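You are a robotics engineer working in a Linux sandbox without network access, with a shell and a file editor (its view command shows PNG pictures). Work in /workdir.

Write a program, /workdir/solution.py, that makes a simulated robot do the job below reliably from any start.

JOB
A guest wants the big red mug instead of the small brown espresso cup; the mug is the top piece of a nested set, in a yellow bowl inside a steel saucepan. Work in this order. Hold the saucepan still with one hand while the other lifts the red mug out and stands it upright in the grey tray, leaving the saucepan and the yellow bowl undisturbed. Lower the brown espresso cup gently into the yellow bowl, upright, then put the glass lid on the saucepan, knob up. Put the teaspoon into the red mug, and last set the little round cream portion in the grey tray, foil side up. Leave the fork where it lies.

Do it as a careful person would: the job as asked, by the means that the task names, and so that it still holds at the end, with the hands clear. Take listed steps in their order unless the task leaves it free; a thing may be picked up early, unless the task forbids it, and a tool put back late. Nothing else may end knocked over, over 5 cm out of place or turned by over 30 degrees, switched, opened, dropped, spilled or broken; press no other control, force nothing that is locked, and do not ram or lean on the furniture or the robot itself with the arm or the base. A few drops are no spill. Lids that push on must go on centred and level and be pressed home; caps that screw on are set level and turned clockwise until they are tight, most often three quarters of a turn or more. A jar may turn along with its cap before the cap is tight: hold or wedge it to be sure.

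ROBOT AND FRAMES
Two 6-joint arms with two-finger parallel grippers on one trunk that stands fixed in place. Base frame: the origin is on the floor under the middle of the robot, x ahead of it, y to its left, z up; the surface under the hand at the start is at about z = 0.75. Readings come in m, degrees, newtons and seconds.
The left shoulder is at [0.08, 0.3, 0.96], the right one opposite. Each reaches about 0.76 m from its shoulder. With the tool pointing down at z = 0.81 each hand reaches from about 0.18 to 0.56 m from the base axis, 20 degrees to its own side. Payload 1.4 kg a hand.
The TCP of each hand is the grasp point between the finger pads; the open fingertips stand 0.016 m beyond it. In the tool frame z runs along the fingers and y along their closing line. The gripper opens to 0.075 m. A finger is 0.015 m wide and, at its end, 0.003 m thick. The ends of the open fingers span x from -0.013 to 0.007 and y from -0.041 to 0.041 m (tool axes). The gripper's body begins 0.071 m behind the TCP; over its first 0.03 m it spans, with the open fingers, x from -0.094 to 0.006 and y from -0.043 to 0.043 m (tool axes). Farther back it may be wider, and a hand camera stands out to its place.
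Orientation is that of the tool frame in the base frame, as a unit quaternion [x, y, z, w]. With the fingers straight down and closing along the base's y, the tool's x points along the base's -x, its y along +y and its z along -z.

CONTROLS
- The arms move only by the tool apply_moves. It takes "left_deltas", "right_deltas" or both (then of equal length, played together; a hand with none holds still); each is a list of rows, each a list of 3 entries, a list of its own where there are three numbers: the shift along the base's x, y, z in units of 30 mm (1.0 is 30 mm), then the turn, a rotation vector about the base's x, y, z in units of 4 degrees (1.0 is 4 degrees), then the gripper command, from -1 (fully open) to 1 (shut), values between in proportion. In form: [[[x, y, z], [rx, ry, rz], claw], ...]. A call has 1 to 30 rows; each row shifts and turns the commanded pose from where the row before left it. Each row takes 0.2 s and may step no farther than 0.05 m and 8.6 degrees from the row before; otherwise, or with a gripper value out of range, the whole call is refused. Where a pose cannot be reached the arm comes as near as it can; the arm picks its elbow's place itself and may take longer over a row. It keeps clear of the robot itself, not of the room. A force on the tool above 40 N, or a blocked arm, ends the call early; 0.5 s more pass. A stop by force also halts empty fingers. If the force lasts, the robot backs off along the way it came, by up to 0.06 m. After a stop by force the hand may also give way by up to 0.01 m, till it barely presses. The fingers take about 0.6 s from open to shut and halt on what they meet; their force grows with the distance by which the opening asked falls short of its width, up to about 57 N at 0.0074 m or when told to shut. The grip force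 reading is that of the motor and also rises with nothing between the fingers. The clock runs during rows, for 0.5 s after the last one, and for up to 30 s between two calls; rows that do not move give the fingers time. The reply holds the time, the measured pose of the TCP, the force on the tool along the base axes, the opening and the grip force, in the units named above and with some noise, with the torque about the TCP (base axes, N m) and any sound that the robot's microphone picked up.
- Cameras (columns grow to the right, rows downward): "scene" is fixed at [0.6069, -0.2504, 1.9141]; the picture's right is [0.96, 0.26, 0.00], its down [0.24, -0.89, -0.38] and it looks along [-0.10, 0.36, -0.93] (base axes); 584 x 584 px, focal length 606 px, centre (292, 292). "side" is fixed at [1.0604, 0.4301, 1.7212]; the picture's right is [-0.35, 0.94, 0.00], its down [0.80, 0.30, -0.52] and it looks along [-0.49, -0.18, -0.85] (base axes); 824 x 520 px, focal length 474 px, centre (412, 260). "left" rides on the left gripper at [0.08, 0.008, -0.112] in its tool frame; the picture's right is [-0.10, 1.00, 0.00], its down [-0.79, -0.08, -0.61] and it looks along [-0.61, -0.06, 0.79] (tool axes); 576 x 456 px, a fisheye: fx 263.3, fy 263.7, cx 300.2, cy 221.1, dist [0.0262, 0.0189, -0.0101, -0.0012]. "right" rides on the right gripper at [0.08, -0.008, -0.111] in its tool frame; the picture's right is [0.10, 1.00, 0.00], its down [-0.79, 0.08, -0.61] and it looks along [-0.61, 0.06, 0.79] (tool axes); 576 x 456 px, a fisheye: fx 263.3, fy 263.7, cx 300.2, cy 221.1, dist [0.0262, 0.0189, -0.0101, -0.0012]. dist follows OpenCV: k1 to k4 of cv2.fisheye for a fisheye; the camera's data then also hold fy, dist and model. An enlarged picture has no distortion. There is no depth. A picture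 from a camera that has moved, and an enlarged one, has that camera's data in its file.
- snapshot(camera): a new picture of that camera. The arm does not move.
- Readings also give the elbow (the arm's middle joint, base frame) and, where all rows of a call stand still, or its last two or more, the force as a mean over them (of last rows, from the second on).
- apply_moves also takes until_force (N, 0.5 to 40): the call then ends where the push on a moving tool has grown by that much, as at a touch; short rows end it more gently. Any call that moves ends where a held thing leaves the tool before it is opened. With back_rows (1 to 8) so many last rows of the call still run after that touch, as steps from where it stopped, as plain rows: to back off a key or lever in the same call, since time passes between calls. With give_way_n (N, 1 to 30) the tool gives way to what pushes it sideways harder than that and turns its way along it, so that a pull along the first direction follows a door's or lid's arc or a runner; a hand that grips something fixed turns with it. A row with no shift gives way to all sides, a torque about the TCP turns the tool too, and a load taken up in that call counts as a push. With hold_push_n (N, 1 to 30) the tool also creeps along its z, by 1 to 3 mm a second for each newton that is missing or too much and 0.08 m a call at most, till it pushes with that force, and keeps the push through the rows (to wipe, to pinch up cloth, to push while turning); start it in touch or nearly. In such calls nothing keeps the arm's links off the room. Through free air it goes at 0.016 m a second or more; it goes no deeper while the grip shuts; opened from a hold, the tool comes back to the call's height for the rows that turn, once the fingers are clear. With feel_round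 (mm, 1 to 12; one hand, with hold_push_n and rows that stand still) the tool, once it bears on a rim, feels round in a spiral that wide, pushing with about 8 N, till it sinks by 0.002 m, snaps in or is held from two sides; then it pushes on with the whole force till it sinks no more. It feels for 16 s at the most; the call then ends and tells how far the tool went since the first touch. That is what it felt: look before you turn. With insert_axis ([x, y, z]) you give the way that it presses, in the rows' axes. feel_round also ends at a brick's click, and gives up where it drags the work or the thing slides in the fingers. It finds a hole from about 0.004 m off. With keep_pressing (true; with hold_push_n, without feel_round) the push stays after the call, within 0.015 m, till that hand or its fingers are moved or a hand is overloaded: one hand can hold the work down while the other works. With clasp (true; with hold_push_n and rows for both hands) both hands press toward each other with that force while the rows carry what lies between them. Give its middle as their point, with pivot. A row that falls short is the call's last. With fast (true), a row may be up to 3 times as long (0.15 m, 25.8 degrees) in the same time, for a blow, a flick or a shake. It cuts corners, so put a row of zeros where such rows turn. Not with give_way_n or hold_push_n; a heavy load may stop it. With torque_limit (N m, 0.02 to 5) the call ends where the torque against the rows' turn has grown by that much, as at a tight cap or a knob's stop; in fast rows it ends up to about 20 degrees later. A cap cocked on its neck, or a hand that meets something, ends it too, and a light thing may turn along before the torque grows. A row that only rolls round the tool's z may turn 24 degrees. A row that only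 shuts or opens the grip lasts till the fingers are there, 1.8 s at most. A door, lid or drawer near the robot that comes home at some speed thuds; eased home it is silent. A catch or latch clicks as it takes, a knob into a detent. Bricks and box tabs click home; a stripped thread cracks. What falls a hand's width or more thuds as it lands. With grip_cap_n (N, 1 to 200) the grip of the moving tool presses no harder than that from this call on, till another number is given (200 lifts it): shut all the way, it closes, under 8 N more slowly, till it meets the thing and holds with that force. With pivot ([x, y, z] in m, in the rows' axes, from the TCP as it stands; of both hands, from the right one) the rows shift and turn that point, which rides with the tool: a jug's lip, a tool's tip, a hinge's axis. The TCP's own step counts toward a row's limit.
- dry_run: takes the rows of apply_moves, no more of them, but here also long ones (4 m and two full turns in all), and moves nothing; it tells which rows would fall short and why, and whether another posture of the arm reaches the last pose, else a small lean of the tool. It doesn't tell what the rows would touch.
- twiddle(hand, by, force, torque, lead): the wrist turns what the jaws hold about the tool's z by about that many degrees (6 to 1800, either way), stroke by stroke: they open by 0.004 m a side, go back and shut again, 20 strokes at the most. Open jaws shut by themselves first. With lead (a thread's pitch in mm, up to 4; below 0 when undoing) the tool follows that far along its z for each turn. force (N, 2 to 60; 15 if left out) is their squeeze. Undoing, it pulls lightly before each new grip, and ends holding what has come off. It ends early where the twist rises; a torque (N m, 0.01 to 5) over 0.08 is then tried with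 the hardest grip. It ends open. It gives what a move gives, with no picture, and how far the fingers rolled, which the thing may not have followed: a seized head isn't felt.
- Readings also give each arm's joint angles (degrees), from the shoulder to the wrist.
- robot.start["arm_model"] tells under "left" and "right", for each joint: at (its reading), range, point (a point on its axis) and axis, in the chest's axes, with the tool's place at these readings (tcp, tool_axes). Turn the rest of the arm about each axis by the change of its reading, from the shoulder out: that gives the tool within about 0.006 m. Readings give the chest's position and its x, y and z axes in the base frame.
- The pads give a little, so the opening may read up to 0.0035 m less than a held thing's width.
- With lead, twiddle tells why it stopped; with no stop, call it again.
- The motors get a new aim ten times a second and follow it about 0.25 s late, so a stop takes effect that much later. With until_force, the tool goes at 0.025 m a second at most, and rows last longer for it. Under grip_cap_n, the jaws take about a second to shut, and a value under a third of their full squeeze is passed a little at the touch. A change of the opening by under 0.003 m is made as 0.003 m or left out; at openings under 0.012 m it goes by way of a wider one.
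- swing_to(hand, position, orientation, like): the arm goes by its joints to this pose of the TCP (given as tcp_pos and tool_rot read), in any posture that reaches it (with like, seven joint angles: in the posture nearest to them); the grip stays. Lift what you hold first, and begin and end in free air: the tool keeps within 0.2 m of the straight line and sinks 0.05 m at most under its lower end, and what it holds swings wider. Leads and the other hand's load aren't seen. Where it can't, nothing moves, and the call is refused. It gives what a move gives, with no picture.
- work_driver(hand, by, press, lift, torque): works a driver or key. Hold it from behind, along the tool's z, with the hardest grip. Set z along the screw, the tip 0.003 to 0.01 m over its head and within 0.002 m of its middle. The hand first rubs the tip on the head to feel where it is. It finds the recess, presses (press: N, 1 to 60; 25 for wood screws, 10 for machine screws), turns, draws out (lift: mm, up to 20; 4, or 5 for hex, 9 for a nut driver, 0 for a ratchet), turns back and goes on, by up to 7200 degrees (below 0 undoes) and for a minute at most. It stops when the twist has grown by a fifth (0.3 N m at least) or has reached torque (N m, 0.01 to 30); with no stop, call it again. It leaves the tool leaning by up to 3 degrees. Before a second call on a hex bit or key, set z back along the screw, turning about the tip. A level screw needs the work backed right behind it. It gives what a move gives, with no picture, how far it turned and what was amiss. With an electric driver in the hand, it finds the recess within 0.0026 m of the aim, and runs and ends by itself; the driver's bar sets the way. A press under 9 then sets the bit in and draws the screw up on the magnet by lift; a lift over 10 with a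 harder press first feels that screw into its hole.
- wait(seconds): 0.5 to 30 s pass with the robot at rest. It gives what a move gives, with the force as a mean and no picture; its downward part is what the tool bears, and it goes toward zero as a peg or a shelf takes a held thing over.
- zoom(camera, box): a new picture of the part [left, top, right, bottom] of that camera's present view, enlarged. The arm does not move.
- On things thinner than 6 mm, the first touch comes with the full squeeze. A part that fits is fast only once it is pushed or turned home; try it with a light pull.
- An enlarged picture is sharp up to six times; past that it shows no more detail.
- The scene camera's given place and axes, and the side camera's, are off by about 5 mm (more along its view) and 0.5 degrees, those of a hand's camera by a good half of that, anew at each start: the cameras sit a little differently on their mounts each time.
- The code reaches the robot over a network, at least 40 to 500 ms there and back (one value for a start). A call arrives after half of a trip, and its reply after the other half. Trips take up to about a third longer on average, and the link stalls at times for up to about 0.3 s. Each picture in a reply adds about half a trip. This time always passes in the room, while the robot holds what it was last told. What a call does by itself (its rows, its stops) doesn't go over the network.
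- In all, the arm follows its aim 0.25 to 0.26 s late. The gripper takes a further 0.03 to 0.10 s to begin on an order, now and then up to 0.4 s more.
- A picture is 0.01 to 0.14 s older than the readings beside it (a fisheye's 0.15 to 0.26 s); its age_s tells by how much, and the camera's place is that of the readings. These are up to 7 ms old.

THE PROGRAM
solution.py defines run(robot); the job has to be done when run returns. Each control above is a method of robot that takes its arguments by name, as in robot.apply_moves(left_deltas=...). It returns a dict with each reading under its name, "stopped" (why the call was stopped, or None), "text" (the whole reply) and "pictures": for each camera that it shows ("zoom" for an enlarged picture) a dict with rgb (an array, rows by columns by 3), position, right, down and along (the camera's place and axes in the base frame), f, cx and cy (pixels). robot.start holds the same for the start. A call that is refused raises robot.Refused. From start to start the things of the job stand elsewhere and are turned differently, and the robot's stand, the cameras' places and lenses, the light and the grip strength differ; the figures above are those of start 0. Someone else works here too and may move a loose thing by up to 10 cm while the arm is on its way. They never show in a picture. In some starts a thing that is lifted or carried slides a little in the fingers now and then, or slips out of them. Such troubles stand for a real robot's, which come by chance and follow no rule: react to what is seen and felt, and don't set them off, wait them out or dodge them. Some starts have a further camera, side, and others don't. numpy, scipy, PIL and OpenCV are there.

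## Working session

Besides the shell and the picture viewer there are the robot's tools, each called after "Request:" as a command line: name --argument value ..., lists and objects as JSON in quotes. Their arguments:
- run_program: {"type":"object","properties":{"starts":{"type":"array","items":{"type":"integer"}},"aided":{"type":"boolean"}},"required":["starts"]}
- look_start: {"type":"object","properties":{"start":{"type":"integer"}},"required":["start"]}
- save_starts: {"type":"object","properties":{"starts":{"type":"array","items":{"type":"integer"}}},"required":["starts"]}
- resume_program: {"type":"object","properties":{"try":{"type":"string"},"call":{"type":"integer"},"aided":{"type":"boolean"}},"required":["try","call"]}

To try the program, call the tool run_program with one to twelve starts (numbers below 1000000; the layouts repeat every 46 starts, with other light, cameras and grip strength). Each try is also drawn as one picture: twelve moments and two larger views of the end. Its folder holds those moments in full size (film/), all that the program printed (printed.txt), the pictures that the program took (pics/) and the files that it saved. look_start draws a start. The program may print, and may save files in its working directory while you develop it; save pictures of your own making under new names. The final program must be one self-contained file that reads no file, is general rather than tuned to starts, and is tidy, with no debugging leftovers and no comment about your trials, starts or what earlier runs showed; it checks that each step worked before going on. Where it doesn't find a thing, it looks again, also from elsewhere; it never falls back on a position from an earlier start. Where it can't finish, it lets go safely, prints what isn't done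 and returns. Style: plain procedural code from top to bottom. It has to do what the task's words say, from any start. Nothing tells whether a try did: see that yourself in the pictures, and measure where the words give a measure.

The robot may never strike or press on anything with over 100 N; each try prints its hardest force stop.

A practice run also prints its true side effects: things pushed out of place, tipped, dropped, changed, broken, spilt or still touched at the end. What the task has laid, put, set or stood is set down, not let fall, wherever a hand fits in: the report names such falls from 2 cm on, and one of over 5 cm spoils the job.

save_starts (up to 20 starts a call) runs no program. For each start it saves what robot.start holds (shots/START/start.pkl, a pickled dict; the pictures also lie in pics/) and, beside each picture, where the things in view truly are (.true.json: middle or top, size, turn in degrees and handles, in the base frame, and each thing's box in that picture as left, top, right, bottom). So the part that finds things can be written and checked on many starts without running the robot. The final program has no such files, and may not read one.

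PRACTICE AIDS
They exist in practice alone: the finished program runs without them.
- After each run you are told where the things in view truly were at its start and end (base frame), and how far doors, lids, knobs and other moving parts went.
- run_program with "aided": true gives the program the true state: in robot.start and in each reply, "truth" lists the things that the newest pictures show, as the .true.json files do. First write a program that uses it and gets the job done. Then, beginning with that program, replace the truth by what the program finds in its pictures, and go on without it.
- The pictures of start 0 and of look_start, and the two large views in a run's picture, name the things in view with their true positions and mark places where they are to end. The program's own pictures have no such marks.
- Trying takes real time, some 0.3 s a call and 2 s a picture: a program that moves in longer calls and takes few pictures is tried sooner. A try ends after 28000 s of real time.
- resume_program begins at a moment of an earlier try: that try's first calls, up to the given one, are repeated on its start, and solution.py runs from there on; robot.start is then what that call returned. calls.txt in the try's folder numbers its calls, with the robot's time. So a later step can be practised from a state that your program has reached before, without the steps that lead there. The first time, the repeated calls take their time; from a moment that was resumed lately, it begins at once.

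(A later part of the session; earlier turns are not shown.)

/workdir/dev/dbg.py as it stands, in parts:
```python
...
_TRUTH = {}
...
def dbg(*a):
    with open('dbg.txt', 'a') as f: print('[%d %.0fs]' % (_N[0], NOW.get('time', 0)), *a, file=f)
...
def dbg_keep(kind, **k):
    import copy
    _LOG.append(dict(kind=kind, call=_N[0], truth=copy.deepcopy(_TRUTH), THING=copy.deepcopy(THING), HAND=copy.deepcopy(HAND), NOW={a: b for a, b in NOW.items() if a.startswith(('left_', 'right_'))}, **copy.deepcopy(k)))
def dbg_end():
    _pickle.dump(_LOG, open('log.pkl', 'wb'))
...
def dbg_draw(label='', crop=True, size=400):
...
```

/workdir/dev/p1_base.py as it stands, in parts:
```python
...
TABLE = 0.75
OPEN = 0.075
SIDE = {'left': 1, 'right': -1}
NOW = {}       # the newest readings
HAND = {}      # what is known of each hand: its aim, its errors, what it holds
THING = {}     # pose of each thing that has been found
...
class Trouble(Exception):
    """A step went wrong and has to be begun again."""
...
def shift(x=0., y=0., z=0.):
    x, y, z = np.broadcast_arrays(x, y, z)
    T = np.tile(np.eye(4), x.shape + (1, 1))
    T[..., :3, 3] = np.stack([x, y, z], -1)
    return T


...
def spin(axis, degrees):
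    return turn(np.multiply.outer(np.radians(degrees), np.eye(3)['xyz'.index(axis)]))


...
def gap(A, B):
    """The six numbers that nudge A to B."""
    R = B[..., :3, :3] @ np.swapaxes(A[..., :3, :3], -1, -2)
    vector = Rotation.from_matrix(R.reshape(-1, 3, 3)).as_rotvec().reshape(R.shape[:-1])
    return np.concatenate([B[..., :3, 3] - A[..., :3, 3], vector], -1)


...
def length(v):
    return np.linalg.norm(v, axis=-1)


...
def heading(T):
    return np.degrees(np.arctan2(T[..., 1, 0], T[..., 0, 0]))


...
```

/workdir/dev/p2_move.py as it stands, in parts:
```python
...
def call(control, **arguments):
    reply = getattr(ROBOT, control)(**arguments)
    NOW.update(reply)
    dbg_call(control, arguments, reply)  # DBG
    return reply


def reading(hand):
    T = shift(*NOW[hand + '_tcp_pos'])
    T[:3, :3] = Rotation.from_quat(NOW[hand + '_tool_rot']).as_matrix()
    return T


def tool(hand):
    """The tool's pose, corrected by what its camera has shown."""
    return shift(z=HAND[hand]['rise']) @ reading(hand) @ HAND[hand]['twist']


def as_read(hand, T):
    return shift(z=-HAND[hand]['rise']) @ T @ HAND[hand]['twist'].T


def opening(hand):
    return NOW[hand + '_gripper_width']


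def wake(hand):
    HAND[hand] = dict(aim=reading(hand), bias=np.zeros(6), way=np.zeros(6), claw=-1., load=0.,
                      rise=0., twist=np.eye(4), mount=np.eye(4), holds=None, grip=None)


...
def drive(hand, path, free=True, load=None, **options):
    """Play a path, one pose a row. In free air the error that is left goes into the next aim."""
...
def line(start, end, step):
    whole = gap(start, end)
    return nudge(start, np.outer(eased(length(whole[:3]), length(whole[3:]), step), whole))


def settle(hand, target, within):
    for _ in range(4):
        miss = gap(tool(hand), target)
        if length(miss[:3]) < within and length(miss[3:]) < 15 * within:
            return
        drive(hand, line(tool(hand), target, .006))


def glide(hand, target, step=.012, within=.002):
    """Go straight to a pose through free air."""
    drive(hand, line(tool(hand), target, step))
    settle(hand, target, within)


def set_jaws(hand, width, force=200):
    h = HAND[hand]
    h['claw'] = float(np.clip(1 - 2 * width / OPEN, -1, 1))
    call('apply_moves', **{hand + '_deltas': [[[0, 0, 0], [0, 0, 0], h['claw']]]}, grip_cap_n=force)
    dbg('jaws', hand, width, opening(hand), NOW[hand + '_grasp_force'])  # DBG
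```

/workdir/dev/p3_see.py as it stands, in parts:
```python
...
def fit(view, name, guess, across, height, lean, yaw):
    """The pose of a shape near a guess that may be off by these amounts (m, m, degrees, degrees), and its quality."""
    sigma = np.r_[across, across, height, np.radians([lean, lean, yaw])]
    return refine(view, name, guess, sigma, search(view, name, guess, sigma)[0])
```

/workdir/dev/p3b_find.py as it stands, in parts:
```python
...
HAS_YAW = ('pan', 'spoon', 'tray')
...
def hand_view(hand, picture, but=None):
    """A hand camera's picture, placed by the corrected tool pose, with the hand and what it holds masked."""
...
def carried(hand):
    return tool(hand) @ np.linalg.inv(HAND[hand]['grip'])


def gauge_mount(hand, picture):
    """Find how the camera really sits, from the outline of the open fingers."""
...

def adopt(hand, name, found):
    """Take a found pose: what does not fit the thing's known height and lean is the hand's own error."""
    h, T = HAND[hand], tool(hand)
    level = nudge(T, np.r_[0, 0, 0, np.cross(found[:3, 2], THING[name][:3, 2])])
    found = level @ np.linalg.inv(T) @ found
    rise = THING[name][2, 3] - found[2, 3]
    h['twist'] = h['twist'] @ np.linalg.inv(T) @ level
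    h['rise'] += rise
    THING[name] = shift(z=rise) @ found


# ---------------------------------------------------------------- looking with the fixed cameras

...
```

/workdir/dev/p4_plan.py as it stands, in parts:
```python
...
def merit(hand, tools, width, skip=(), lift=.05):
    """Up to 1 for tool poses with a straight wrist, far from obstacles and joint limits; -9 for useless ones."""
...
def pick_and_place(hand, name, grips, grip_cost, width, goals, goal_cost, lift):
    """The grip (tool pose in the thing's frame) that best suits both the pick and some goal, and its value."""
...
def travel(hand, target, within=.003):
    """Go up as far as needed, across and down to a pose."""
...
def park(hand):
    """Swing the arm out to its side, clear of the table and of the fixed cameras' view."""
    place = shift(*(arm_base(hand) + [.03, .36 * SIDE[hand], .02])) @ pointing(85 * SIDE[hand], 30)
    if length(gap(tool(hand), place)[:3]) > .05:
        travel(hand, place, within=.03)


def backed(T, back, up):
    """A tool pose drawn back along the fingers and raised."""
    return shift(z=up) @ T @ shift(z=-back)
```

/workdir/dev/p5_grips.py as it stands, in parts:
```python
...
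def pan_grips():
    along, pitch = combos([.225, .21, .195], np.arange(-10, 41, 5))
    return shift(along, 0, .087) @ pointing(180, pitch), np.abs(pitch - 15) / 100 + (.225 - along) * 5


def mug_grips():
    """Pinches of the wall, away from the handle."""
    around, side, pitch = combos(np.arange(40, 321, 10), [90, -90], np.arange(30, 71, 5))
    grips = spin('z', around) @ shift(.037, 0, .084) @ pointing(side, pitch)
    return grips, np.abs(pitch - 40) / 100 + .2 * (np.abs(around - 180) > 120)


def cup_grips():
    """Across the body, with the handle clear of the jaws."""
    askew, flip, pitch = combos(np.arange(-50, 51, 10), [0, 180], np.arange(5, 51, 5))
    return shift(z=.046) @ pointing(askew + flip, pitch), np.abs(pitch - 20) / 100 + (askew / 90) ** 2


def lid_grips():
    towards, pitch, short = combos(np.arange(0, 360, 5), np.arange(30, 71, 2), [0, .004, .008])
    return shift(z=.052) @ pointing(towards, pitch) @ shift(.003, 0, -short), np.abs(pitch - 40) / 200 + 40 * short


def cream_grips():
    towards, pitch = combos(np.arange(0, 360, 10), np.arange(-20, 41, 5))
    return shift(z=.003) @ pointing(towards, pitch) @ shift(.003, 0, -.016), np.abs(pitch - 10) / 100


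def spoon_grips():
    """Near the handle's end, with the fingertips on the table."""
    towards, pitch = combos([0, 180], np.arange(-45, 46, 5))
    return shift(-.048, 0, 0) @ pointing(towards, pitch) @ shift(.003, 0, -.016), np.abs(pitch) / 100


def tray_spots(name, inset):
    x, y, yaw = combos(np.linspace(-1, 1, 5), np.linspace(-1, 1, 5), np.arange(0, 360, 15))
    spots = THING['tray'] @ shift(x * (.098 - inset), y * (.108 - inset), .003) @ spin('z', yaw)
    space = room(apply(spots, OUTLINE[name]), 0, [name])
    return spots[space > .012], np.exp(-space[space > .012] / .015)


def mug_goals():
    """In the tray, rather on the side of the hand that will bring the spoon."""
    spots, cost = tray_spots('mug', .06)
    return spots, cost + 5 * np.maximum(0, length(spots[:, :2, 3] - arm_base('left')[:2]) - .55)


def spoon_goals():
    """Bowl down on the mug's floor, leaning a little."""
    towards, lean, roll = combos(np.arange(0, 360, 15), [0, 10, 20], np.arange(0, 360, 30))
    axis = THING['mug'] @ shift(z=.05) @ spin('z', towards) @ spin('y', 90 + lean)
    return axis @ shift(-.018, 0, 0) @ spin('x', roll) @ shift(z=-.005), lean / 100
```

```bash
cd /workdir/dev; cat p4_plan.py p5_grips.py; cat x_dry.py dbg.py env.py build.py
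```

```text
# ---------------------------------------------------------------- planning
# Each thing's frame has its origin under its axis and its x along its handle.
# For keeping clear, a thing is a few upright walls: from, to, radius of the ring, half thickness, height.

TRAY_CORNERS = [(.098, .108), (-.098, .108), (-.098, -.108), (.098, -.108)]
WALLS = {
    'pan': [((0, 0), (0, 0), .086, .004, .093), ((.09, 0), (.245, 0), 0, .012, .097)],
    'mug': [((0, 0), (0, 0), .037, .003, .095), ((.045, 0), (.07, 0), 0, .008, .085)],
    'cup': [((0, 0), (0, 0), .029, .002, .06), ((.035, 0), (.052, 0), 0, .005, .055)],
    'lid': [((0, 0), (0, 0), 0, .021, .058), ((0, 0), (0, 0), 0, .09, .012), ((0, 0), (0, 0), 0, .05, .026)],
    'cream': [((0, 0), (0, 0), 0, .021, .019)],
    'spoon': [((-.06, 0), (.055, 0), 0, .012, .009)],
    'tray': [(TRAY_CORNERS[k - 1], TRAY_CORNERS[k], 0, .005, .028) for k in range(4)],
}

OUTLINE = {
    'mug': np.r_[ring(.039, 0, 8), [(.078, 0, .035), (.06, 0, .02)]],
    'cup': np.r_[ring(.024, 0, 8), ring(.031, .035, 8), [(.057, 0, .035)]],
    'lid': ring(.09, 0, 16),
    'cream': ring(.02, 0, 8),
    'spoon': np.array([(.064, 0, .007), (.04, .013, .005), (.04, -.013, .005), (0, 0, .005)]),
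}


def hand_balls(width):
    """Centres (tool frame) and radii of balls that fill the hand, the fingertips first."""
    y = width / 2
    finger = [(-.003, y + .002, .011, .004), (-.002, y + .005, -.012, .006), (-.024, y + .005, -.012, .006),
              (-.002, y + .012, -.04, .01), (-.05, y + .012, -.04, .01),
              (-.004, y + .018, -.064, .013), (-.082, y + .018, -.064, .013),
              (-.017, .021, -.09, .026), (-.07, .021, -.09, .026)]
    rest = [(-.044, 0, -.135, .035), (-.044, 0, -.18, .042), (.04, 0, -.115, .01), (.08, 0, -.112, .018)]
    balls = np.array([(x, side * y, z, r) for x, y, z, r in finger for side in (1, -1)] + rest)
    return balls[:, :3], balls[:, 3]


def room(points, radii, skip=()):
    """Least distance of each set of balls from the platform and the things (skip names things or single walls)."""
    x, y, z = np.moveaxis(points, -1, 0)
    apart = [(np.maximum(x - .175, np.abs(y) - .425), z - .89)]
    for name, T in THING.items():
        for k, (a, b, radius, thick, height) in enumerate(WALLS.get(name, [])):
            if name in skip or (name, k) in skip:
                continue
            a, b = apply(T, np.array([(*a, height), (*b, height)]))
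            dx, dy = b[:2] - a[:2]
            along = np.clip(((x - a[0]) * dx + (y - a[1]) * dy) / (dx * dx + dy * dy + 1e-12), 0, 1)
            across = np.abs(np.hypot(x - a[0] - along * dx, y - a[1] - along * dy) - radius) - thick
            apart.append((across, z - max(a[2], b[2])))
    distance = np.min([np.where((across > 0) & (above > 0), np.hypot(across, above), np.maximum(across, above))
                       for across, above in apart], 0)
    return (distance - radii).min(-1)


def hand_room(hand, tools, width, skip=()):
    """Least distance of hand and forearm from the things, the table and the other hand."""
    centres, radii = hand_balls(width)
    arm = arm_points(hand, inverse(hand, tools)[0])
    points = np.concatenate([apply(tools, centres), arm[..., 2:3, :], arm[..., 1:3, :].mean(-2, keepdims=True)], -2)
    radii = np.r_[radii, .04, .04]
    other = 'left' if hand == 'right' else 'right'
    least = np.minimum(room(points, radii, skip), (points[..., 6:, 2] - radii[6:]).min(-1) - TABLE)
    if HAND[other]['holds']:
        centres, sizes = hand_balls(opening(other))
        between = length(points[..., None, :] - apply(tool(other), centres)) - sizes - radii[:, None]
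        least = np.minimum(least, between.min((-1, -2)) - .015)
    return least


def merit(hand, tools, width, skip=(), lift=.05):
    """Up to 1 for tool poses with a straight wrist, far from obstacles and joint limits; -9 for useless ones."""
    q, spare = inverse(hand, tools)
    spare = np.minimum(spare, inverse(hand, shift(z=lift) @ tools)[1])
    usable = spare > 0
    space = np.zeros(spare.shape)
    space[usable] = hand_room(hand, tools[usable], width, skip)
    value = np.minimum(np.tanh(np.abs(space) / .015), np.tanh(np.abs(spare) / .15))
    return np.where(usable & (space > 0), value - .3 * q[..., 4] ** 2 - .06 * q[..., 5] ** 2, -9.)


def pick_and_place(hand, name, grips, grip_cost, width, goals, goal_cost, lift):
    """The grip (tool pose in the thing's frame) that best suits both the pick and some goal, and its value."""
    picks = merit(hand, THING[name] @ grips, width, [(name, 0)], min(lift, .08)) - grip_cost
    good = np.argsort(-picks)[:min(150, (picks > -5).sum())]
    if not len(good):
        return None, -9.
    places = merit(hand, goals[:, None] @ grips[good], width, [name], lift) - goal_cost[:, None]
    total = picks[good] + places.max(0)
    return grips[good[total.argmax()]], total.max()


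def crossing(hand, start, end, upright):
    """Path between two raised poses along which the joints turn evenly and a held thing stays upright."""
    q0, q1 = np.clip(inverse(hand, np.array([start, end]))[0], LOWEST, HIGHEST)
    sweep = length(gap(start, end)[:3]) + .1 * abs(q1[0] - q0[0])
    part = eased(sweep, .8 * np.abs(q1 - q0).max(), .02 if upright is not None else .03)
    path = forward(hand, q0 + np.outer(part, q1 - q0))
    path[:, 2, 3] = start[2, 3] + part * (end[2, 3] - start[2, 3])
    if upright is not None:
        thing = path @ np.linalg.inv(upright)
        path = nudge(path, gap(thing, levelled(thing)) * (np.minimum(4 * part * (1 - part) * 3, 1))[:, None])
    return path


def travel(hand, target, within=.003):
    """Go up as far as needed, across and down to a pose."""
    h = HAND[hand]
    name, start = h['holds'], tool(hand)
    skip = [name] if name else []
    for height in np.arange(min(start[2, 3], target[2, 3]), 1.08, .015):
        high = [shift(z=max(0., height - T[2, 3])) @ T for T in (start, target)]
        across = crossing(hand, *high, h['grip'] if name and name != 'spoon' else None)
        fine = np.concatenate([across, nudge(across[:-1], gap(across[:-1], across[1:]) / 2), high[:1]])
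        space = min(hand_room(hand, fine, opening(hand), skip).min(), fine[:, 2, 3].min() - TABLE - .03)
        if name:
            points = apply(fine @ np.linalg.inv(h['grip']), OUTLINE[name])
            space = min(space, room(points, 0, skip).min(), points[..., 2].min() - TABLE)
        if space > .024:
            break
    dbg('travel', hand, 'height %.3f space %.3f' % (height, space))  # DBG
    up = line(start, high[0], .02)[:None if high[0][2, 3] > start[2, 3] else 0]
    drive(hand, np.concatenate([up, across]))
    if high[1][2, 3] > target[2, 3]:
        drive(hand, line(high[1], target, .02))
    settle(hand, target, within)


def park(hand):
    """Swing the arm out to its side, clear of the table and of the fixed cameras' view."""
    place = shift(*(arm_base(hand) + [.03, .36 * SIDE[hand], .02])) @ pointing(85 * SIDE[hand], 30)
    if length(gap(tool(hand), place)[:3]) > .05:
        travel(hand, place, within=.03)


def backed(T, back, up):
    """A tool pose drawn back along the fingers and raised."""
    return shift(z=up) @ T @ shift(z=-back)


# ---------------------------------------------------------------- grips and goals

def pan_grips():
    along, pitch = combos([.225, .21, .195], np.arange(-10, 41, 5))
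    return shift(along, 0, .087) @ pointing(180, pitch), np.abs(pitch - 15) / 100 + (.225 - along) * 5


def mug_grips():
    """Pinches of the wall, away from the handle."""
    around, side, pitch = combos(np.arange(40, 321, 10), [90, -90], np.arange(30, 71, 5))
    grips = spin('z', around) @ shift(.037, 0, .084) @ pointing(side, pitch)
    return grips, np.abs(pitch - 40) / 100 + .2 * (np.abs(around - 180) > 120)


def cup_grips():
    """Across the body, with the handle clear of the jaws."""
    askew, flip, pitch = combos(np.arange(-50, 51, 10), [0, 180], np.arange(5, 51, 5))
    return shift(z=.046) @ pointing(askew + flip, pitch), np.abs(pitch - 20) / 100 + (askew / 90) ** 2


def lid_grips():
    towards, pitch, short = combos(np.arange(0, 360, 5), np.arange(30, 71, 2), [0, .004, .008])
    return shift(z=.052) @ pointing(towards, pitch) @ shift(.003, 0, -short), np.abs(pitch - 40) / 200 + 40 * short


def cream_grips():
    towards, pitch = combos(np.arange(0, 360, 10), np.arange(-20, 41, 5))
    return shift(z=.003) @ pointing(towards, pitch) @ shift(.003, 0, -.016), np.abs(pitch - 10) / 100


def spoon_grips():
    """Near the handle's end, with the fingertips on the table."""
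    towards, pitch = combos([0, 180], np.arange(-45, 46, 5))
    return shift(-.048, 0, 0) @ pointing(towards, pitch) @ shift(.003, 0, -.016), np.abs(pitch) / 100


def tray_spots(name, inset):
    x, y, yaw = combos(np.linspace(-1, 1, 5), np.linspace(-1, 1, 5), np.arange(0, 360, 15))
    spots = THING['tray'] @ shift(x * (.098 - inset), y * (.108 - inset), .003) @ spin('z', yaw)
    space = room(apply(spots, OUTLINE[name]), 0, [name])
    return spots[space > .012], np.exp(-space[space > .012] / .015)


def mug_goals():
    """In the tray, rather on the side of the hand that will bring the spoon."""
    spots, cost = tray_spots('mug', .06)
    return spots, cost + 5 * np.maximum(0, length(spots[:, :2, 3] - arm_base('left')[:2]) - .55)


def spoon_goals():
    """Bowl down on the mug's floor, leaning a little."""
    towards, lean, roll = combos(np.arange(0, 360, 15), [0, 10, 20], np.arange(0, 360, 30))
    axis = THING['mug'] @ shift(z=.05) @ spin('z', towards) @ spin('y', 90 + lean)
    return axis @ shift(-.018, 0, 0) @ spin('x', roll) @ shift(z=-.005), lean / 100

def zoom_on(cam, X, size):
    p = ROBOT.start['pictures'][cam]; d = X - p['position']; z = d @ p['along']
    u, v, h = p['cx'] + p['f'] * (d @ p['right']) / z, p['cy'] + p['f'] * (d @ p['down']) / z, size / 2 * p['f'] / z
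    H, W = p['rgb'].shape[:2]
    return call('zoom', camera=cam, box=[int(max(0, u - h)), int(max(0, v - h)), int(min(W, u + h)), int(min(H, v + h))])['pictures']['zoom']
def run(robot):
    global ROBOT
    ROBOT = robot; NOW.update(robot.start); dbg_truth(robot.start)
    for h in SIDE: wake(h)
    THING.update(_TRUTH)
    try:
        for h in SIDE: park(h)
        for c in ('scene', 'side'):
            if c in robot.start['pictures']: dbg_keep('survey', cam=c, pic=call('snapshot', camera=c)['pictures'][c])
        THING.update(_TRUTH)
        for n, size in dict(pan=.5, tray=.4, cup=.2, lid=.28, spoon=.22, cream=.18).items():
            dbg_keep('zoom', name=n, pic=zoom_on('scene', THING[n][:3, 3] + ([-.07, 0, .09] if n == 'pan' else 0), size))
        yaw = np.arange(0, 360, 10)
        jobs = [('left', 'pan', pan_grips(), .05), ('left', 'cup', cup_grips(), .075), ('left', 'lid', lid_grips(), .075), ('left', 'spoon', spoon_grips(), .03),
                ('right', 'mug', mug_grips(), .03), ('right', 'cream', cream_grips(), .06)]
        for h, n, (g, c), w in jobs:
            if h == 'right' and n == 'mug': park('left')
            THING.update(_TRUTH)
            m = merit(h, THING[n] @ g, w, [(n, 1 if n == 'pan' else 0)]) - c
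            G = g[m.argmax()]
            set_jaws(h, w)
            travel(h, backed(THING[n] @ G, .07, .035))
            dbg_keep('look', hand=h, name=n, pic=call('snapshot', camera=h)['pictures'][h])
            if length(gap(THING[n], _TRUTH[n])[:3]) > .01: dbg('MOVED', n); continue
            glide(h, backed(THING[n] @ G, .03, .02))
            dbg_keep('look', hand=h, name=n, pic=call('snapshot', camera=h)['pictures'][h])
        s, c = mug_goals(); G = mug_grips()[0][40]
        travel('right', shift(*THING['tray'][:3, 3] + [0, 0, .16]) @ pointing(20, 45))
        dbg_keep('look', hand='right', name='tray', pic=call('snapshot', camera='right')['pictures']['right'])
    finally:
        dbg_end()


import pickle as _pickle, time as _time
np.set_printoptions(precision=3, suppress=True, linewidth=200)
_LOG = []
_N = [0]
_TRUTH = {}
_NAMES = {'saucepan': 'pan', 'red mug': 'mug', 'yellow bowl': 'bowl', 'spoon tray': 'tray', 'espresso cup': 'cup',
          'saucepan lid': 'lid', 'teaspoon': 'spoon', 'cream portion': 'cream', 'fork': 'fork'}
def dbg(*a):
    with open('dbg.txt', 'a') as f: print('[%d %.0fs]' % (_N[0], NOW.get('time', 0)), *a, file=f)
def dbg_truth(reply):
    for t in reply.get('truth', []):
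        n = _NAMES[t['name']]
        off = {'pan': (-.083, -.0485), 'mug': (-.0195, -.0475), 'cup': (-.013, -.03)}.get(n, (0, -t['size'][2] / 2))
        T = shift(*t['centre']) @ spin('z', t['yaw'])
        if n == 'mug' and 4 < t['tilt'] < 10: T = T @ spin('y', t['tilt'])
        _TRUTH[n] = T @ shift(off[0], 0, off[1])
def dbg_call(control, arguments, reply):
    _N[0] += 1
    dbg_truth(reply)
    extra = [l for l in reply['text'].split('\n') if l and not l.startswith(('left_', 'right_', 'chest', 'time', 'stops so far', 'truth')) and 'allow a turn' not in l]
    if control == 'apply_moves' and (extra or reply['stopped']): dbg('!!', reply['stopped'], [e[:250] for e in extra])
def dbg_drive(hand, n, miss, free):
    h = HAND[hand]; T = reading(hand); q = inverse(hand, T)[0]
    dq = np.degrees(inverse(hand, h['aim'])[0] - q)
    _LOG.append(dict(kind='drive', hand=hand, n=n, miss=miss, free=free, q=q, dq=dq, way=h['way'].copy(), load=h['load'], holds=h['holds'], F=NOW[hand + '_ft_force']))
    if VERBOSE: dbg(' drive', hand[0], n, 'at', np.round(tool(hand)[:3, 3], 4), 'miss', np.round(miss[:3] * 1e3, 1), np.round(np.degrees(miss[3:]), 1), 'bias', np.round(h['bias'][:3] * 1e3), 'F', NOW[hand + '_ft_force'], '' if free else 'contact')
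def dbg_keep(kind, **k):
    import copy
    _LOG.append(dict(kind=kind, call=_N[0], truth=copy.deepcopy(_TRUTH), THING=copy.deepcopy(THING), HAND=copy.deepcopy(HAND), NOW={a: b for a, b in NOW.items() if a.startswith(('left_', 'right_'))}, **copy.deepcopy(k)))
def dbg_end():
    _pickle.dump(_LOG, open('log.pkl', 'wb'))
VERBOSE = True
_FIT = {}
def dbg_fit(view, name, px, seen, good, miss):
    _FIT.update(view=view, name=name, px=px, seen=seen, good=good, miss=miss)
def dbg_draw(label='', crop=True, size=400):
    f = _FIT; im = np.clip(f['view']['rgb'][..., ::-1], 0, 255).astype(np.uint8)
    im = np.where(f['view']['seen'][..., None] > 0, im, im // 2 + np.uint8([50, 0, 0]))
    px = np.clip(f['px'], 0, im.shape[1::-1]); lo, hi = px.min(0), px.max(0); c = (lo + hi) / 2; r = max((hi - lo).max() / 2 + 25, 70) if crop else 290
    k = size / (2 * r); M = np.array([[k, 0, size / 2 - k * c[0]], [0, k, size / 2 - k * c[1]]])
    im = cv2.warpAffine(im, M, (size, size), flags=cv2.INTER_CUBIC)
    for p, s, g in zip(f['px'] * k + M[:, 2], f['seen'], f['good']):
        if np.abs(p).max() < 2000: cv2.circle(im, (int(p[0] * 16), int(p[1] * 16)), 14, (0, 255, 0) if g > .5 else (255, 0, 255) if s else (255, 200, 0), -1, cv2.LINE_AA, 4)
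    cv2.putText(im, label, (3, size - 6), 0, .45, (0, 0, 0), 3); cv2.putText(im, label, (3, size - 6), 0, .45, (255, 255, 255), 1)
    return im
_SP = []
def dbg_spot(s): _SP.append(float(s))
import sys,time,glob,json,pickle
sys.path.insert(0,'/workdir/dev')
import os
exec(''.join(open('/workdir/dev/'+f).read() for f in('p1_base.py','dbg.py','p2_move.py','p3_see.py','p3b_find.py','p4_plan.py','p5_grips.py') if os.path.exists('/workdir/dev/'+f)))
def dbg(*a): pass
from logs import load
def sheet(ims,out,cols):
    while len(ims)%cols: ims.append(0*ims[0])
    cv2.imwrite(out,np.vstack([np.hstack(ims[i:i+cols]) for i in range(0,len(ims),cols)]))
def restore(e):
    NOW.update(e['NOW']);HAND.clear();HAND.update(e['HAND']);THING.clear();THING.update(e['THING'])
import sys,re
final='final' in sys.argv
parts=[a for a in sys.argv[1:] if a.endswith('.py')] or ['p3_see.py','p4_plan.py','p5_grips.py','p6_job.py']
s=''.join(open('/workdir/dev/'+f).read() for f in ['p1_base.py']+([] if final else ['dbg.py'])+['p2_move.py']+parts)
if final: s=''.join(l for l in s.splitlines(True) if '# DBG' not in l)
open('/workdir/solution.py','w').write(s); compile(s,'solution.py','exec'); print(len(s.splitlines()),'lines')
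```

View /workdir/start0/pics/000_scene.png

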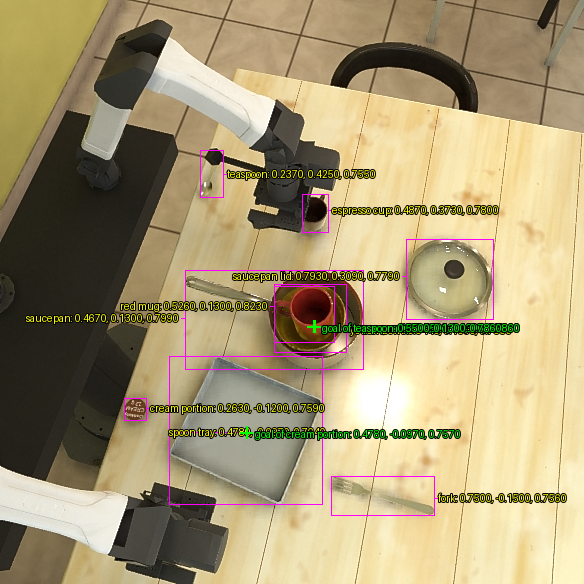

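```bash
cd /workdir; cat /tmp/t4.py; cat /tmp/t3.py; ls runs runs/012_start1; cat shots/0/pics/000_scene.true.json | head -c 2500; ls /tmp/*.py
```

```text
exec(open('/workdir/dev/env.py').read())
from collections import defaultdict
R=defaultdict(list);M=defaultdict(list)
for s in range(0,60,1):
    S=pickle.load(open(f'shots/{s}/start.pkl','rb'));NOW.update(S);_TRUTH.clear()
    for c in('scene','side'): dbg_truth({'truth':json.load(open(f'shots/{s}/pics/000_{c}.true.json'))['things']})
    for h in SIDE:
        T,q=fit(as_view(S['pictures'][h]),'fingers',reading(h),.003,.003,.3,.3)
        if q>.7: M[h].append(np.r_[gap(np.eye(4),np.linalg.inv(T)@reading(h))[:3]*1e3,q])
    for c in('scene','side')[:1+(s<20)]:
        v=as_view(S['pictures'][c])
        for n in TOPS:
            G=_TRUTH[n];top=apply(G,np.array([[0,0,TOPS[n]]]))[0]
            # is it hidden by an arm?
            ray=top+np.outer(np.linspace(0,.6,60),v['T'][:3,3]-top);hid=False
            for h in SIDE:
                B,r=hand_balls(.075);P=apply(reading(h),B);A=arm_points(h,inverse(h,reading(h))[0]);A=np.concatenate([np.linspace(A[k],A[k+1],8) for k in range(3)])
                hid|=(length(ray[:,None]-np.r_[P,A])-np.r_[r,np.full(24,.04)]).min()<{'spoon':.04,'tray':.05}.get(n,.02)
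            if hid: continue
            _SP.clear();P=spot(v,n,G[2,3])
            d=[length(p[:2,3]-top[:2]) for p in P];k=int(np.argmin(d))
            dy=(heading(P[k])-heading(G)+180)%360-180
            R[c,n].append((s,k if d[k]<.035 else 9,round(d[k]*1e3),round(_SP[k],2),round(_SP[1 if k==0 else 0],2),round(dy) if n=='spoon' else 0))
for h in M: print(h,len(M[h]),np.mean(M[h],0),np.std(M[h],0))
for k,r in R.items():
    a=np.array(r);print(k,len(r),'dist',a[a[:,1]<9,2].max(),'score',a[a[:,1]<9,3].min(),'other',a[:,4].max(),'bad',[x for x in r if x[1] or abs(x[5])>12])
exec(open('/workdir/dev/env.py').read())
from lib import loadpic
ims={}
for k,d in enumerate(sorted(glob.glob('runs/01[12]_*'))):
    L=[e for e in load(d) if e['kind']=='look'];mount={}
    S=pickle.load(open('shots/%s/start.pkl'%d.split('start')[1],'rb'));NOW.update(S)
    for h in SIDE:
        wake(h);ok=gauge_mount(h,S['pictures'][h]);mount[h]=HAND[h]['mount'];print(d[-7:],'mount',h,ok,np.round(gap(np.eye(4),mount[h])[:3]*1e3,1),np.round(np.degrees(gap(np.eye(4),mount[h])[3:]),1),'%.2f'%_FIT['good'].mean())
        ims.setdefault('f',[]).append(dbg_draw(d[-2:],size=240))
    prev=None
    for e in L:
        h,n=e['hand'],e['name'];restore(e);HAND[h]['mount']=mount[h]
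        first=prev is None or prev[0]!=n
        THING[n]=e['truth'][n]
        if not first: HAND[h].update(prev[1]);
        if not first and length(gap(prev[3],e['truth'][n])[:3])<.004: THING[n]=prev[2]
        G=THING[n]
        v=hand_view(h,e['pic'])
        T,q=fit(v,n,G,*((.014,.01,2.5) if first else (.004,.004,1.2)),(4 if first else 2) if n in HAS_YAW else 0)
        g=gap(G,T);m=_FIT['miss'][_FIT['good']>.3];adopt(h,n,T)
        print(d[-7:],n,'far ' if first else 'near','q %.2f'%q,np.round(g[:3]*1e3,1),np.round(np.degrees(g[3:]),1),'miss %.2f'%m.mean(),'rise %.1f'%(HAND[h]['rise']*1e3))
        ims.setdefault(n,[]).append(dbg_draw('%s %.2f'%(d[-2:],q),size=240))
        prev=n,{a:HAND[h][a] for a in('rise','twist')},THING[n],e['truth'][n]
sheet(sum([ims[n] for n in('f','pan','cup','lid')],[]),'dev/g1.png',8)
sheet(sum([ims[n] for n in('spoon','mug','cream','tray')],[]),'dev/g2.png',8)
runs:
004_start0
005_start0
006_start0
007_start0
008_start25
009_start25
010_start1
010_start2
010_start3
011_start0
011_start8
012_start1
012_start17
012_start20
012_start26
012_start33
012_start42

runs/012_start1:
calls.txt
dbg.txt
film
film.png
log.pkl
pics
printed.txt
solution.py
{"time_s": 0.0, "things": [{"name": "saucepan", "centre": [0.467, 0.13, 0.799], "size": [0.344, 0.178, 0.097], "yaw": 180.0, "tilt": 0, "foot_top_z": [0.75, 0.847], "handles": [[0.357, 0.13, 0.835]], "box": [185, 270, 363, 369]}, {"name": "red mug", "centre": [0.526, 0.13, 0.823], "size": [0.117, 0.078, 0.095], "yaw": -180.0, "tilt": 7, "foot_top_z": [0.768, 0.877], "handles": [[0.475, 0.13, 0.823]], "box": [274, 286, 334, 342]}, {"name": "spoon tray", "centre": [0.478, -0.097, 0.764], "size": [0.204, 0.225, 0.028], "yaw": -98.0, "tilt": 0, "foot_top_z": [0.75, 0.778], "box": [169, 356, 322, 504]},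 {"name": "yellow bowl", "centre": [0.544, 0.13, 0.785], "size": [0.14, 0.136, 0.061], "yaw": -180.0, "tilt": 12, "foot_top_z": [0.741, 0.83], "box": [274, 284, 346, 352]}, {"name": "espresso cup", "centre": [0.487, 0.373, 0.78], "size": [0.088, 0.062, 0.06], "yaw": 75.0, "tilt": 0, "foot_top_z": [0.75, 0.81], "box": [302, 194, 328, 232]}, {"name": "saucepan lid", "centre": [0.793, 0.309, 0.779], "size": [0.18, 0.18, 0.058], "yaw": 56.0, "tilt": 0, "foot_top_z": [0.75, 0.808], "handles": [[0.793, 0.309, 0.802]], "box": [406, 239, 493, 319]}, {"name": "teaspoon", "centre": [0.237, 0.425, 0.755], "size": [0.129, 0.027, 0.009], "yaw": -89.0, "tilt": 0, "foot_top_z": [0.75, 0.759], "box": [200, 150, 223, 197]}, {"name": "cream portion", "centre": [0.263, -0.12, 0.759], "size": [0.042, 0.04, 0.019], "yaw": -172.0, "tilt": 0, "foot_top_z": [0.75, 0.769], "box": [124, 398, 146, 420]}, {"name": "fork", "centre": [0.75, -0.15, 0.756], "size": [0.19, 0.024, 0.012], "yaw": -180.0, "tilt": 0, "foot_top_z": [0.75, 0.762], "box": [331, 476, 434, 515]}]}/tmp/o.py
/tmp/pl.py
/tmp/t1.py
/tmp/t2.py
/tmp/t3.py
/tmp/t4.py
```

```bash
cd /workdir/dev; python3 - <<'E'
import re
s=open('p2_move.py').read()
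s=s.replace("shift(z=HAND[hand]['rise']) @ reading(hand) @ HAND[hand]['twist']","shift(*HAND[hand]['offset']) @ reading(hand) @ HAND[hand]['twist']")
s=s.replace("shift(z=-HAND[hand]['rise']) @ T","shift(*-HAND[hand]['offset']) @ T")
s=s.replace("rise=0., twist","offset=np.zeros(3), twist")
s=s.replace('''            return
        drive(hand, line(tool(hand), target, .006))
''','''            return
        drive(hand, line(tool(hand), target, .006))
        if length(gap(tool(hand), target)[:3]) > max(.012, within):
            raise Trouble('the %s hand does not get where it is sent' % hand)
''')
open('p2_move.py','w').write(s)
s=open('p3b_find.py').read()
a=s.index('def adopt'); b=s.index('# ---------------------------------------------------------------- looking with the fixed')
s=s[:a]+'''def glance(hand):
    return call('snapshot', camera=hand)['pictures'][hand]


def locate(hand, picture, name, doubt):
    """Correct the hand's pose, which may be off by doubt (m), from a thing that it sees. Returns the correction."""
    found, quality = fit(hand_view(hand, picture), name, THING[name], doubt, .75 * doubt, 200 * doubt + .4,
                         (250 * doubt + 1) * (name in HAS_YAW))
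    before = tool(hand)
    dbg_look(hand, name, picture, THING[name], found, quality, doubt)  # DBG
    if quality < .5:
        raise Trouble('the %s hand does not see the %s where it was' % (hand, name))
    really = THING[name] @ np.linalg.inv(found) @ before
    HAND[hand]['offset'] = really[:3, 3] - reading(hand)[:3, 3]
    HAND[hand]['twist'] = np.linalg.inv(shift(*HAND[hand]['offset']) @ reading(hand)) @ really
    return length(gap(THING[name], found)[:3])


def check_hold(hand, picture, doubt):
    """Find how the held thing sits in the fingers."""
    name = HAND[hand]['holds']
    found, quality = fit(hand_view(hand, picture, name), name, carried(hand), doubt, doubt, 1000 * doubt,
                         1000 * doubt * (name in HAS_YAW))
    dbg_look(hand, name, picture, carried(hand), found, quality, -doubt)  # DBG
    if quality > .5:
        HAND[hand]['grip'] = np.linalg.inv(found) @ tool(hand)
    return quality > .5


'''+s[b:]
open('p3b_find.py','w').write(s)
s=open('p4_plan.py').read()
s=s.replace("if space > .024:","if space > .045:")
open('p4_plan.py','w').write(s)
s=open('build.py').read().replace("['p3_see.py','p4_plan.py'","['p3_see.py','p3b_find.py','p4_plan.py'")
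open('build.py','w').write(s)
s=open('dbg.py').read()
s+='''
_IMS = []
def dbg_look(hand, name, picture, guess, found, quality, doubt):
    g = gap(guess, found); h = HAND[hand]
    dbg('LOOK' if doubt > 0 else 'HOLD', hand[0], name, 'doubt %.3f q %.2f' % (abs(doubt), quality), np.round(g[:3] * 1e3, 1), np.round(np.degrees(g[3:]), 1), 'offset', np.round(h['offset'] * 1e3), '#%d' % len(_IMS))
    _IMS.append(dbg_draw('%d %s %s %.2f' % (len(_IMS), hand[0], name, quality), size=260))
    dbg_keep('look', hand=hand, name=name, pic=picture, guess=guess, found=found, quality=quality, doubt=doubt)
def dbg_sheet():
    ims = list(_IMS)
    if not ims: return
    while len(ims) % 6: ims.append(0 * ims[0])
    cv2.imwrite('fits.jpg', np.vstack([np.hstack(ims[i:i + 6]) for i in range(0, len(ims), 6)]))
def dbg_true(*names):
    for n in names:
        if n in _TRUTH: dbg('   truth', n, np.round(_TRUTH[n][:3, 3], 4), 'yaw %.0f' % heading(_TRUTH[n]), 'tilt', _TILT.get(n))
_TILT = {}
'''
s=s.replace("        _TRUTH[n] = T @","        _TILT[n] = t['tilt']\n        _TRUTH[n] = T @").replace("def dbg_end():\n","def dbg_end():\n    dbg_sheet()\n")
s=s.replace("'truth')) and","'truth')) and")
open('dbg.py','w').write(s)
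E
cat > p6_job.py <<'E'


# ---------------------------------------------------------------- taking and setting down

JAWS = {'pan': .05, 'mug': .03, 'cup': OPEN, 'lid': OPEN, 'spoon': .03, 'cream': .06}    # opening before the grip
SQUEEZE = {'pan': 25, 'mug': 200, 'cup': 25, 'lid': 200, 'spoon': 200, 'cream': 6}
HELD = {'pan': (.012, .032), 'mug': (.001, .012), 'cup': (.052, .068), 'lid': (.03, .045), 'spoon': (.004, .018),
        'cream': (.025, .045)}
WEIGHT = {'mug': 3., 'cup': 1., 'lid': 3., 'spoon': .2, 'cream': .1}


def survey():
    for h in SIDE:
        park(h)
    call('snapshot', camera='scene')
    THING.update(_TRUTH)
    THING.pop('fork', None)


def reach_for(hand, name, grip):
    """Bring the open fingers round a thing, looking again at each stage of the way."""
    target = THING[name] @ grip
    set_jaws(hand, JAWS[name])
    travel(hand, backed(target, .07, .035))
    locate(hand, glance(hand), name, .014)
    for back, up in ((.035, .025), (.012, .014), (0, 0)):
        glide(hand, backed(target, back, up), .008)
        if locate(hand, glance(hand), name, .004) > .012:
            raise Trouble('the %s has moved' % name)
    settle(hand, target, .0015)


def take(hand, name, grip):
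    reach_for(hand, name, grip)
    set_jaws(hand, 0, SQUEEZE[name])
    if not HELD[name][0] < opening(hand) < HELD[name][1]:
        raise Trouble('the %s is not between the fingers' % name)
    HAND[hand].update(holds=name, grip=np.linalg.inv(THING[name]) @ tool(hand))


def lift(hand, height):
    name = HAND[hand]['holds']
    start = tool(hand)
    drive(hand, line(start, shift(z=.012) @ start, .004), load=WEIGHT[name])
    glide(hand, shift(z=height) @ start, .008, .004)
    check_hold(hand, glance(hand), .004)


def touch_down(hand, target):
    """Lower the hand until what it holds bears on something, then take the push off."""
    aim = tool(hand)
    for depth in np.arange(.006, .035, .006):
        deeper = shift(z=-depth) @ target
        drive(hand, line(aim, deeper, .004), free=False)
        aim = deeper
        if tool(hand)[2, 3] - aim[2, 3] > .006:
            return tool(hand)[2, 3] - target[2, 3]
    raise Trouble('nothing is under the %s' % HAND[hand]['holds'])


def let_go(hand):
    h = HAND[hand]
    name = h['holds']
    THING[name] = carried(hand)
    h.update(way=np.zeros(6), load=0.)
    h['bias'] = np.zeros(6)
    drive(hand, tool(hand)[None], free=False)
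    set_jaws(hand, JAWS[name])
    h.update(holds=None, grip=None)
    drive(hand, line(tool(hand), backed(tool(hand), .012, .014), .005))
    drive(hand, line(tool(hand), backed(tool(hand), .03, .04), .012))


def put(hand, goals, cost, mark, heights):
    """Carry what the hand holds to the best of the goals and set it down, guided by the sight of mark."""
    h = HAND[hand]
    name = h['holds']
    value = merit(hand, goals @ h['grip'], JAWS[name], [name], heights[0]) - cost
    goal = goals[value.argmax()]
    dbg('put', name, 'value %.2f' % value.max(), goal[:3, 3])  # DBG
    if value.max() < -5:
        raise Trouble('no place for the %s is within reach' % name)
    travel(hand, shift(z=heights[0]) @ goal @ h['grip'])
    for height, doubt in zip(heights[1:], (.014, .005, .004, .003)):
        picture = glance(hand)
        check_hold(hand, picture, .003)
        locate(hand, picture, mark, doubt)
        glide(hand, shift(z=height) @ goal @ h['grip'], .008, .0015)
    early = touch_down(hand, goal @ h['grip'])
    dbg('touched', name, 'early %.1f' % (early * 1e3))  # DBG
    let_go(hand)


# ---------------------------------------------------------------- the job

def turned_about(T):
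    return T @ spin('z', np.arange(0, 360, 10)), np.zeros(36)


def move(hand, name, grips, goals, mark, heights, clear):
    grip, value = pick_and_place(hand, name, *grips, JAWS[name], *goals, heights[0])
    dbg('=== move', name, 'value %.2f' % value)  # DBG
    if value < -5:
        raise Trouble('no way to move the ' + name)
    take(hand, name, grip)
    lift(hand, clear)
    put(hand, *goals, mark, heights)


def job():
    for hand in SIDE:
        wake(hand)
        gauge_mount(hand, ROBOT.start['pictures'][hand])
    survey()
    grips, cost = pan_grips()
    value = merit('left', THING['pan'] @ grips, JAWS['pan'], [('pan', 1)]) - cost
    take('left', 'pan', grips[value.argmax()])
    move('right', 'mug', mug_grips(), mug_goals(), 'tray', (.07, .035, .012), .1)
    set_jaws('left', JAWS['pan'])
    HAND['left']['holds'] = None
    glide('left', backed(tool('left'), .02, .05))
    survey()
    dbg_true('pan', 'bowl', 'mug')
    move('left', 'cup', cup_grips(), turned_about(shift(*THING['bowl'][:2, 3], TABLE + .012)), 'pan', (.13, .085, .04, .012), .05)
    survey()
    dbg_true('pan', 'bowl', 'cup')
    move('left', 'lid', lid_grips(), turned_about(THING['pan'] @ shift(z=.085)), 'pan', (.06, .03, .018, .014), .04)
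    survey()
    dbg_true('pan', 'lid')
    move('left', 'spoon', spoon_grips(), spoon_goals(), 'mug', (.14, .11, .07, .012), .05)
    survey()
    dbg_true('mug', 'spoon')
    move('right', 'cream', cream_grips(), tray_spots('cream', .035), 'tray', (.08, .04, .012), .05)
    survey()


def run(robot):
    global ROBOT
    ROBOT = robot
    NOW.update(robot.start)
    try:
        job()
    except Trouble as trouble:
        print(trouble)
    finally:
        dbg_end()
E
cd ..; python3 dev/build.py
```

```text
1017 lines
```

Request:
run_program --starts '[0]' --aided true

```text
start 0: the program ran to its end; ended at 66 s after 32 calls; force stops 0; side effects: saucepan is still touched; picture: runs/013_start0/film.png
truly, at the start (base frame, m): saucepan middle [0.467, 0.13, 0.799], turned 180.0 degrees; red mug middle [0.526, 0.13, 0.823], turned -180.0 degrees; spoon tray middle [0.478, -0.097, 0.764], turned -98.0 degrees; yellow bowl middle [0.544, 0.13, 0.785], turned -180.0 degrees; espresso cup middle [0.487, 0.373, 0.78], turned 75.0 degrees; saucepan lid middle [0.793, 0.309, 0.779], turned 56.0 degrees; teaspoon middle [0.237, 0.425, 0.755], turned -89.0 degrees; cream portion middle [0.263, -0.12, 0.759], turned -172.0 degrees; fork middle [0.75, -0.15, 0.756], turned -180.0 degrees
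truly, at the end (base frame, m): saucepan middle [0.467, 0.13, 0.799], turned 180.0 degrees; red mug middle [0.527, 0.137, 0.822], turned -174.0 degrees; spoon tray middle [0.478, -0.097, 0.764], turned -98.0 degrees; yellow bowl middle [0.545, 0.134, 0.785], turned -173.0 degrees; espresso cup middle [0.487, 0.373, 0.78], turned 75.0 degrees; saucepan lid middle [0.793, 0.309, 0.779], turned 56.0 degrees; teaspoon middle [0.237, 0.425, 0.755], turned -89.0 degrees; cream portion middle [0.263, -0.12, 0.759], turned -172.0 degrees; fork middle [0.75, -0.15, 0.756], turned -180.0 degrees
the right hand does not get where it is sent
```

```bash
cd /workdir; cat runs/013_start0/dbg.txt
```

```text
[0 0s] mount left [ 1.9  0.1 -0.5] 0.6514485302601345
[0 0s] mount right [ 0.5 -2.4  0.1] 0.728510741478072
[0 0s] travel left height 0.885 space 0.105
[2 8s]  drive l 31 at [0.089 0.66  0.979] miss [ 0.6 -0.3  0.6] [ 0.1 -0.  -0.2] bias [0. 0. 0.] F [0.6, 1.8, 0.3] 
[2 8s] travel right height 0.884 space 0.104
[4 15s]  drive r 31 at [ 0.088 -0.66   0.98 ] miss [1.7 0.3 0.2] [-0.1 -0.4  0.3] bias [0. 0. 0.] F [0.9, -1.1, 0.2] 
[6 16s] jaws left 0.05 0.0501 0.0
[6 16s] travel left height 0.940 space 0.080
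[8 25s]  drive l 38 at [0.307 0.13  0.939] miss [-0.5 -0.2  1.1] [-0.2 -0.1 -0. ] bias [ 1. -0.  1.] F [-1.3, 1.2, 0.1] 
[9 25s] LOOK l pan doubt 0.014 q 0.82 [-1.7  5.1  6. ] [ 1.5 -0.6  0.5] offset [0. 0. 0.] #0
[10 28s]  drive l 8 at [0.316 0.129 0.898] miss [ 0.5  1.  -1.6] [0.3 0.1 0.5] bias [ 0. -1.  2.] F [0.9, 1.0, 1.0] 
[11 28s] LOOK l pan doubt 0.004 q 0.94 [ 0.1  0.2 -0.3] [-0.  -0.1 -0. ] offset [ 4.  2. -3.] #1
[12 31s]  drive l 8 at [0.322 0.13  0.863] miss [-0.1 -0.  -0.3] [ 0.   0.1 -0.2] bias [1. 0. 0.] F [-0.7, -0.9, 2.3] 
[13 31s] LOOK l pan doubt 0.004 q 0.92 [ 1.   2.4 -0.7] [-0.2 -0.1  0.4] offset [ 4.  2. -2.] #2
[14 34s]  drive l 6 at [0.325 0.131 0.836] miss [ 0.  -0.5  1.3] [-0.  -0.1 -0.3] bias [ 0.  0. -0.] F [0.0, -1.6, 1.7] 
[15 34s] LOOK l pan doubt 0.004 q 0.87 [-0.1 -0.   0.7] [ 0.  -0.3 -0.2] offset [ 3.  0. -1.] #3
[16 36s] jaws left 0 0.0243 23.3
[16 36s] === move mug value 1.72
[17 38s] jaws right 0.03 0.0303 0.1
[17 38s] travel right height 0.944 space 0.056
[19 50s]  drive r 51 at [0.522 0.07  0.943] miss [-1.7 -0.5  0.6] [ 0.1  0.7 -0.4] bias [2. 0. 0.] F [-1.4, -2.1, 0.8] 
[20 50s] LOOK r mug doubt 0.014 q 0.79 [-3.8  0.8 -8.7] [-6.7  3.2  0. ] offset [0. 0. 0.] #4
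[21 53s]  drive r 11 at [0.542 0.085 0.912] miss [ 0.6  1.  -0.1] [-0.1 -0.3 -0.1] bias [ 0. -0.  1.] F [-7.4, -7.1, -0.7] 
[22 53s] LOOK r mug doubt 0.004 q 0.79 [ 1.1 -4.4 -2.4] [ 0.1 -0.3  0. ] offset [ -6. -21.  -1.] #5
[23 56s]  drive r 7 at [0.557 0.096 0.885] miss [0.2 0.6 0.9] [ 0.2 -0.3  0.3] bias [1. 1. 1.] F [3.6, 4.1, 0.7] 
[24 56s] LOOK r mug doubt 0.004 q 0.80 [ 4.  -3.5 -2.7] [-0.  -0.2  0. ] offset [ -6. -16.   1.] #6
[25 58s]  drive r 6 at [0.564 0.103 0.868] miss [ 0.3 -1.5 -3.9] [-0.2  0.4 -0.2] bias [1. 2. 2.] F [-0.3, -0.5, 2.1] 
[26 59s]  drive r 2 at [0.562 0.1   0.853] miss [ 2.2  2.2 11.1] [ 0.5 -0.8  0.1] bias [ 1. -0. -2.] F [4.0, 4.0, -0.6] 
[27 61s]  drive r 4 at [0.564 0.1   0.861] miss [0.5 1.8 3.2] [ 0.7 -0.4 -0. ] bias [3. 2. 9.] F [-4.0, -3.1, 0.3] 
[28 62s]  drive r 2 at [0.566 0.103 0.876] miss [ -1.7  -1.5 -11.1] [-1.1  0.9  0.1] bias [ 4.  4. 12.] F [5.2, 4.4, -0.7] 
[29 63s]  drive r 4 at [0.563 0.1   0.855] miss [1.6 2.  9.3] [ 0.6 -0.5 -0.2] bias [2. 2. 1.] F [-4.6, -3.6, 0.4] 
[30 63s] LOOK r mug doubt 0.004 q 0.73 [-0.1 -2.5  1.5] [0.1 0.3 0. ] offset [-10. -13.   4.] #7
[31 65s]  drive r 4 at [0.564 0.103 0.866] miss [ 0.8 -1.  -1. ] [ 0.1 -0.2  0. ] bias [ 4.  4. 10.] F [-3.3, -3.2, 1.4] 
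[32 66s]  drive r 2 at [0.566 0.104 0.877] miss [ -1.7  -2.4 -12.8] [-1.1  1.1  0.1] bias [5. 3. 9.] F [-4.1, -3.3, -0.7] 
```

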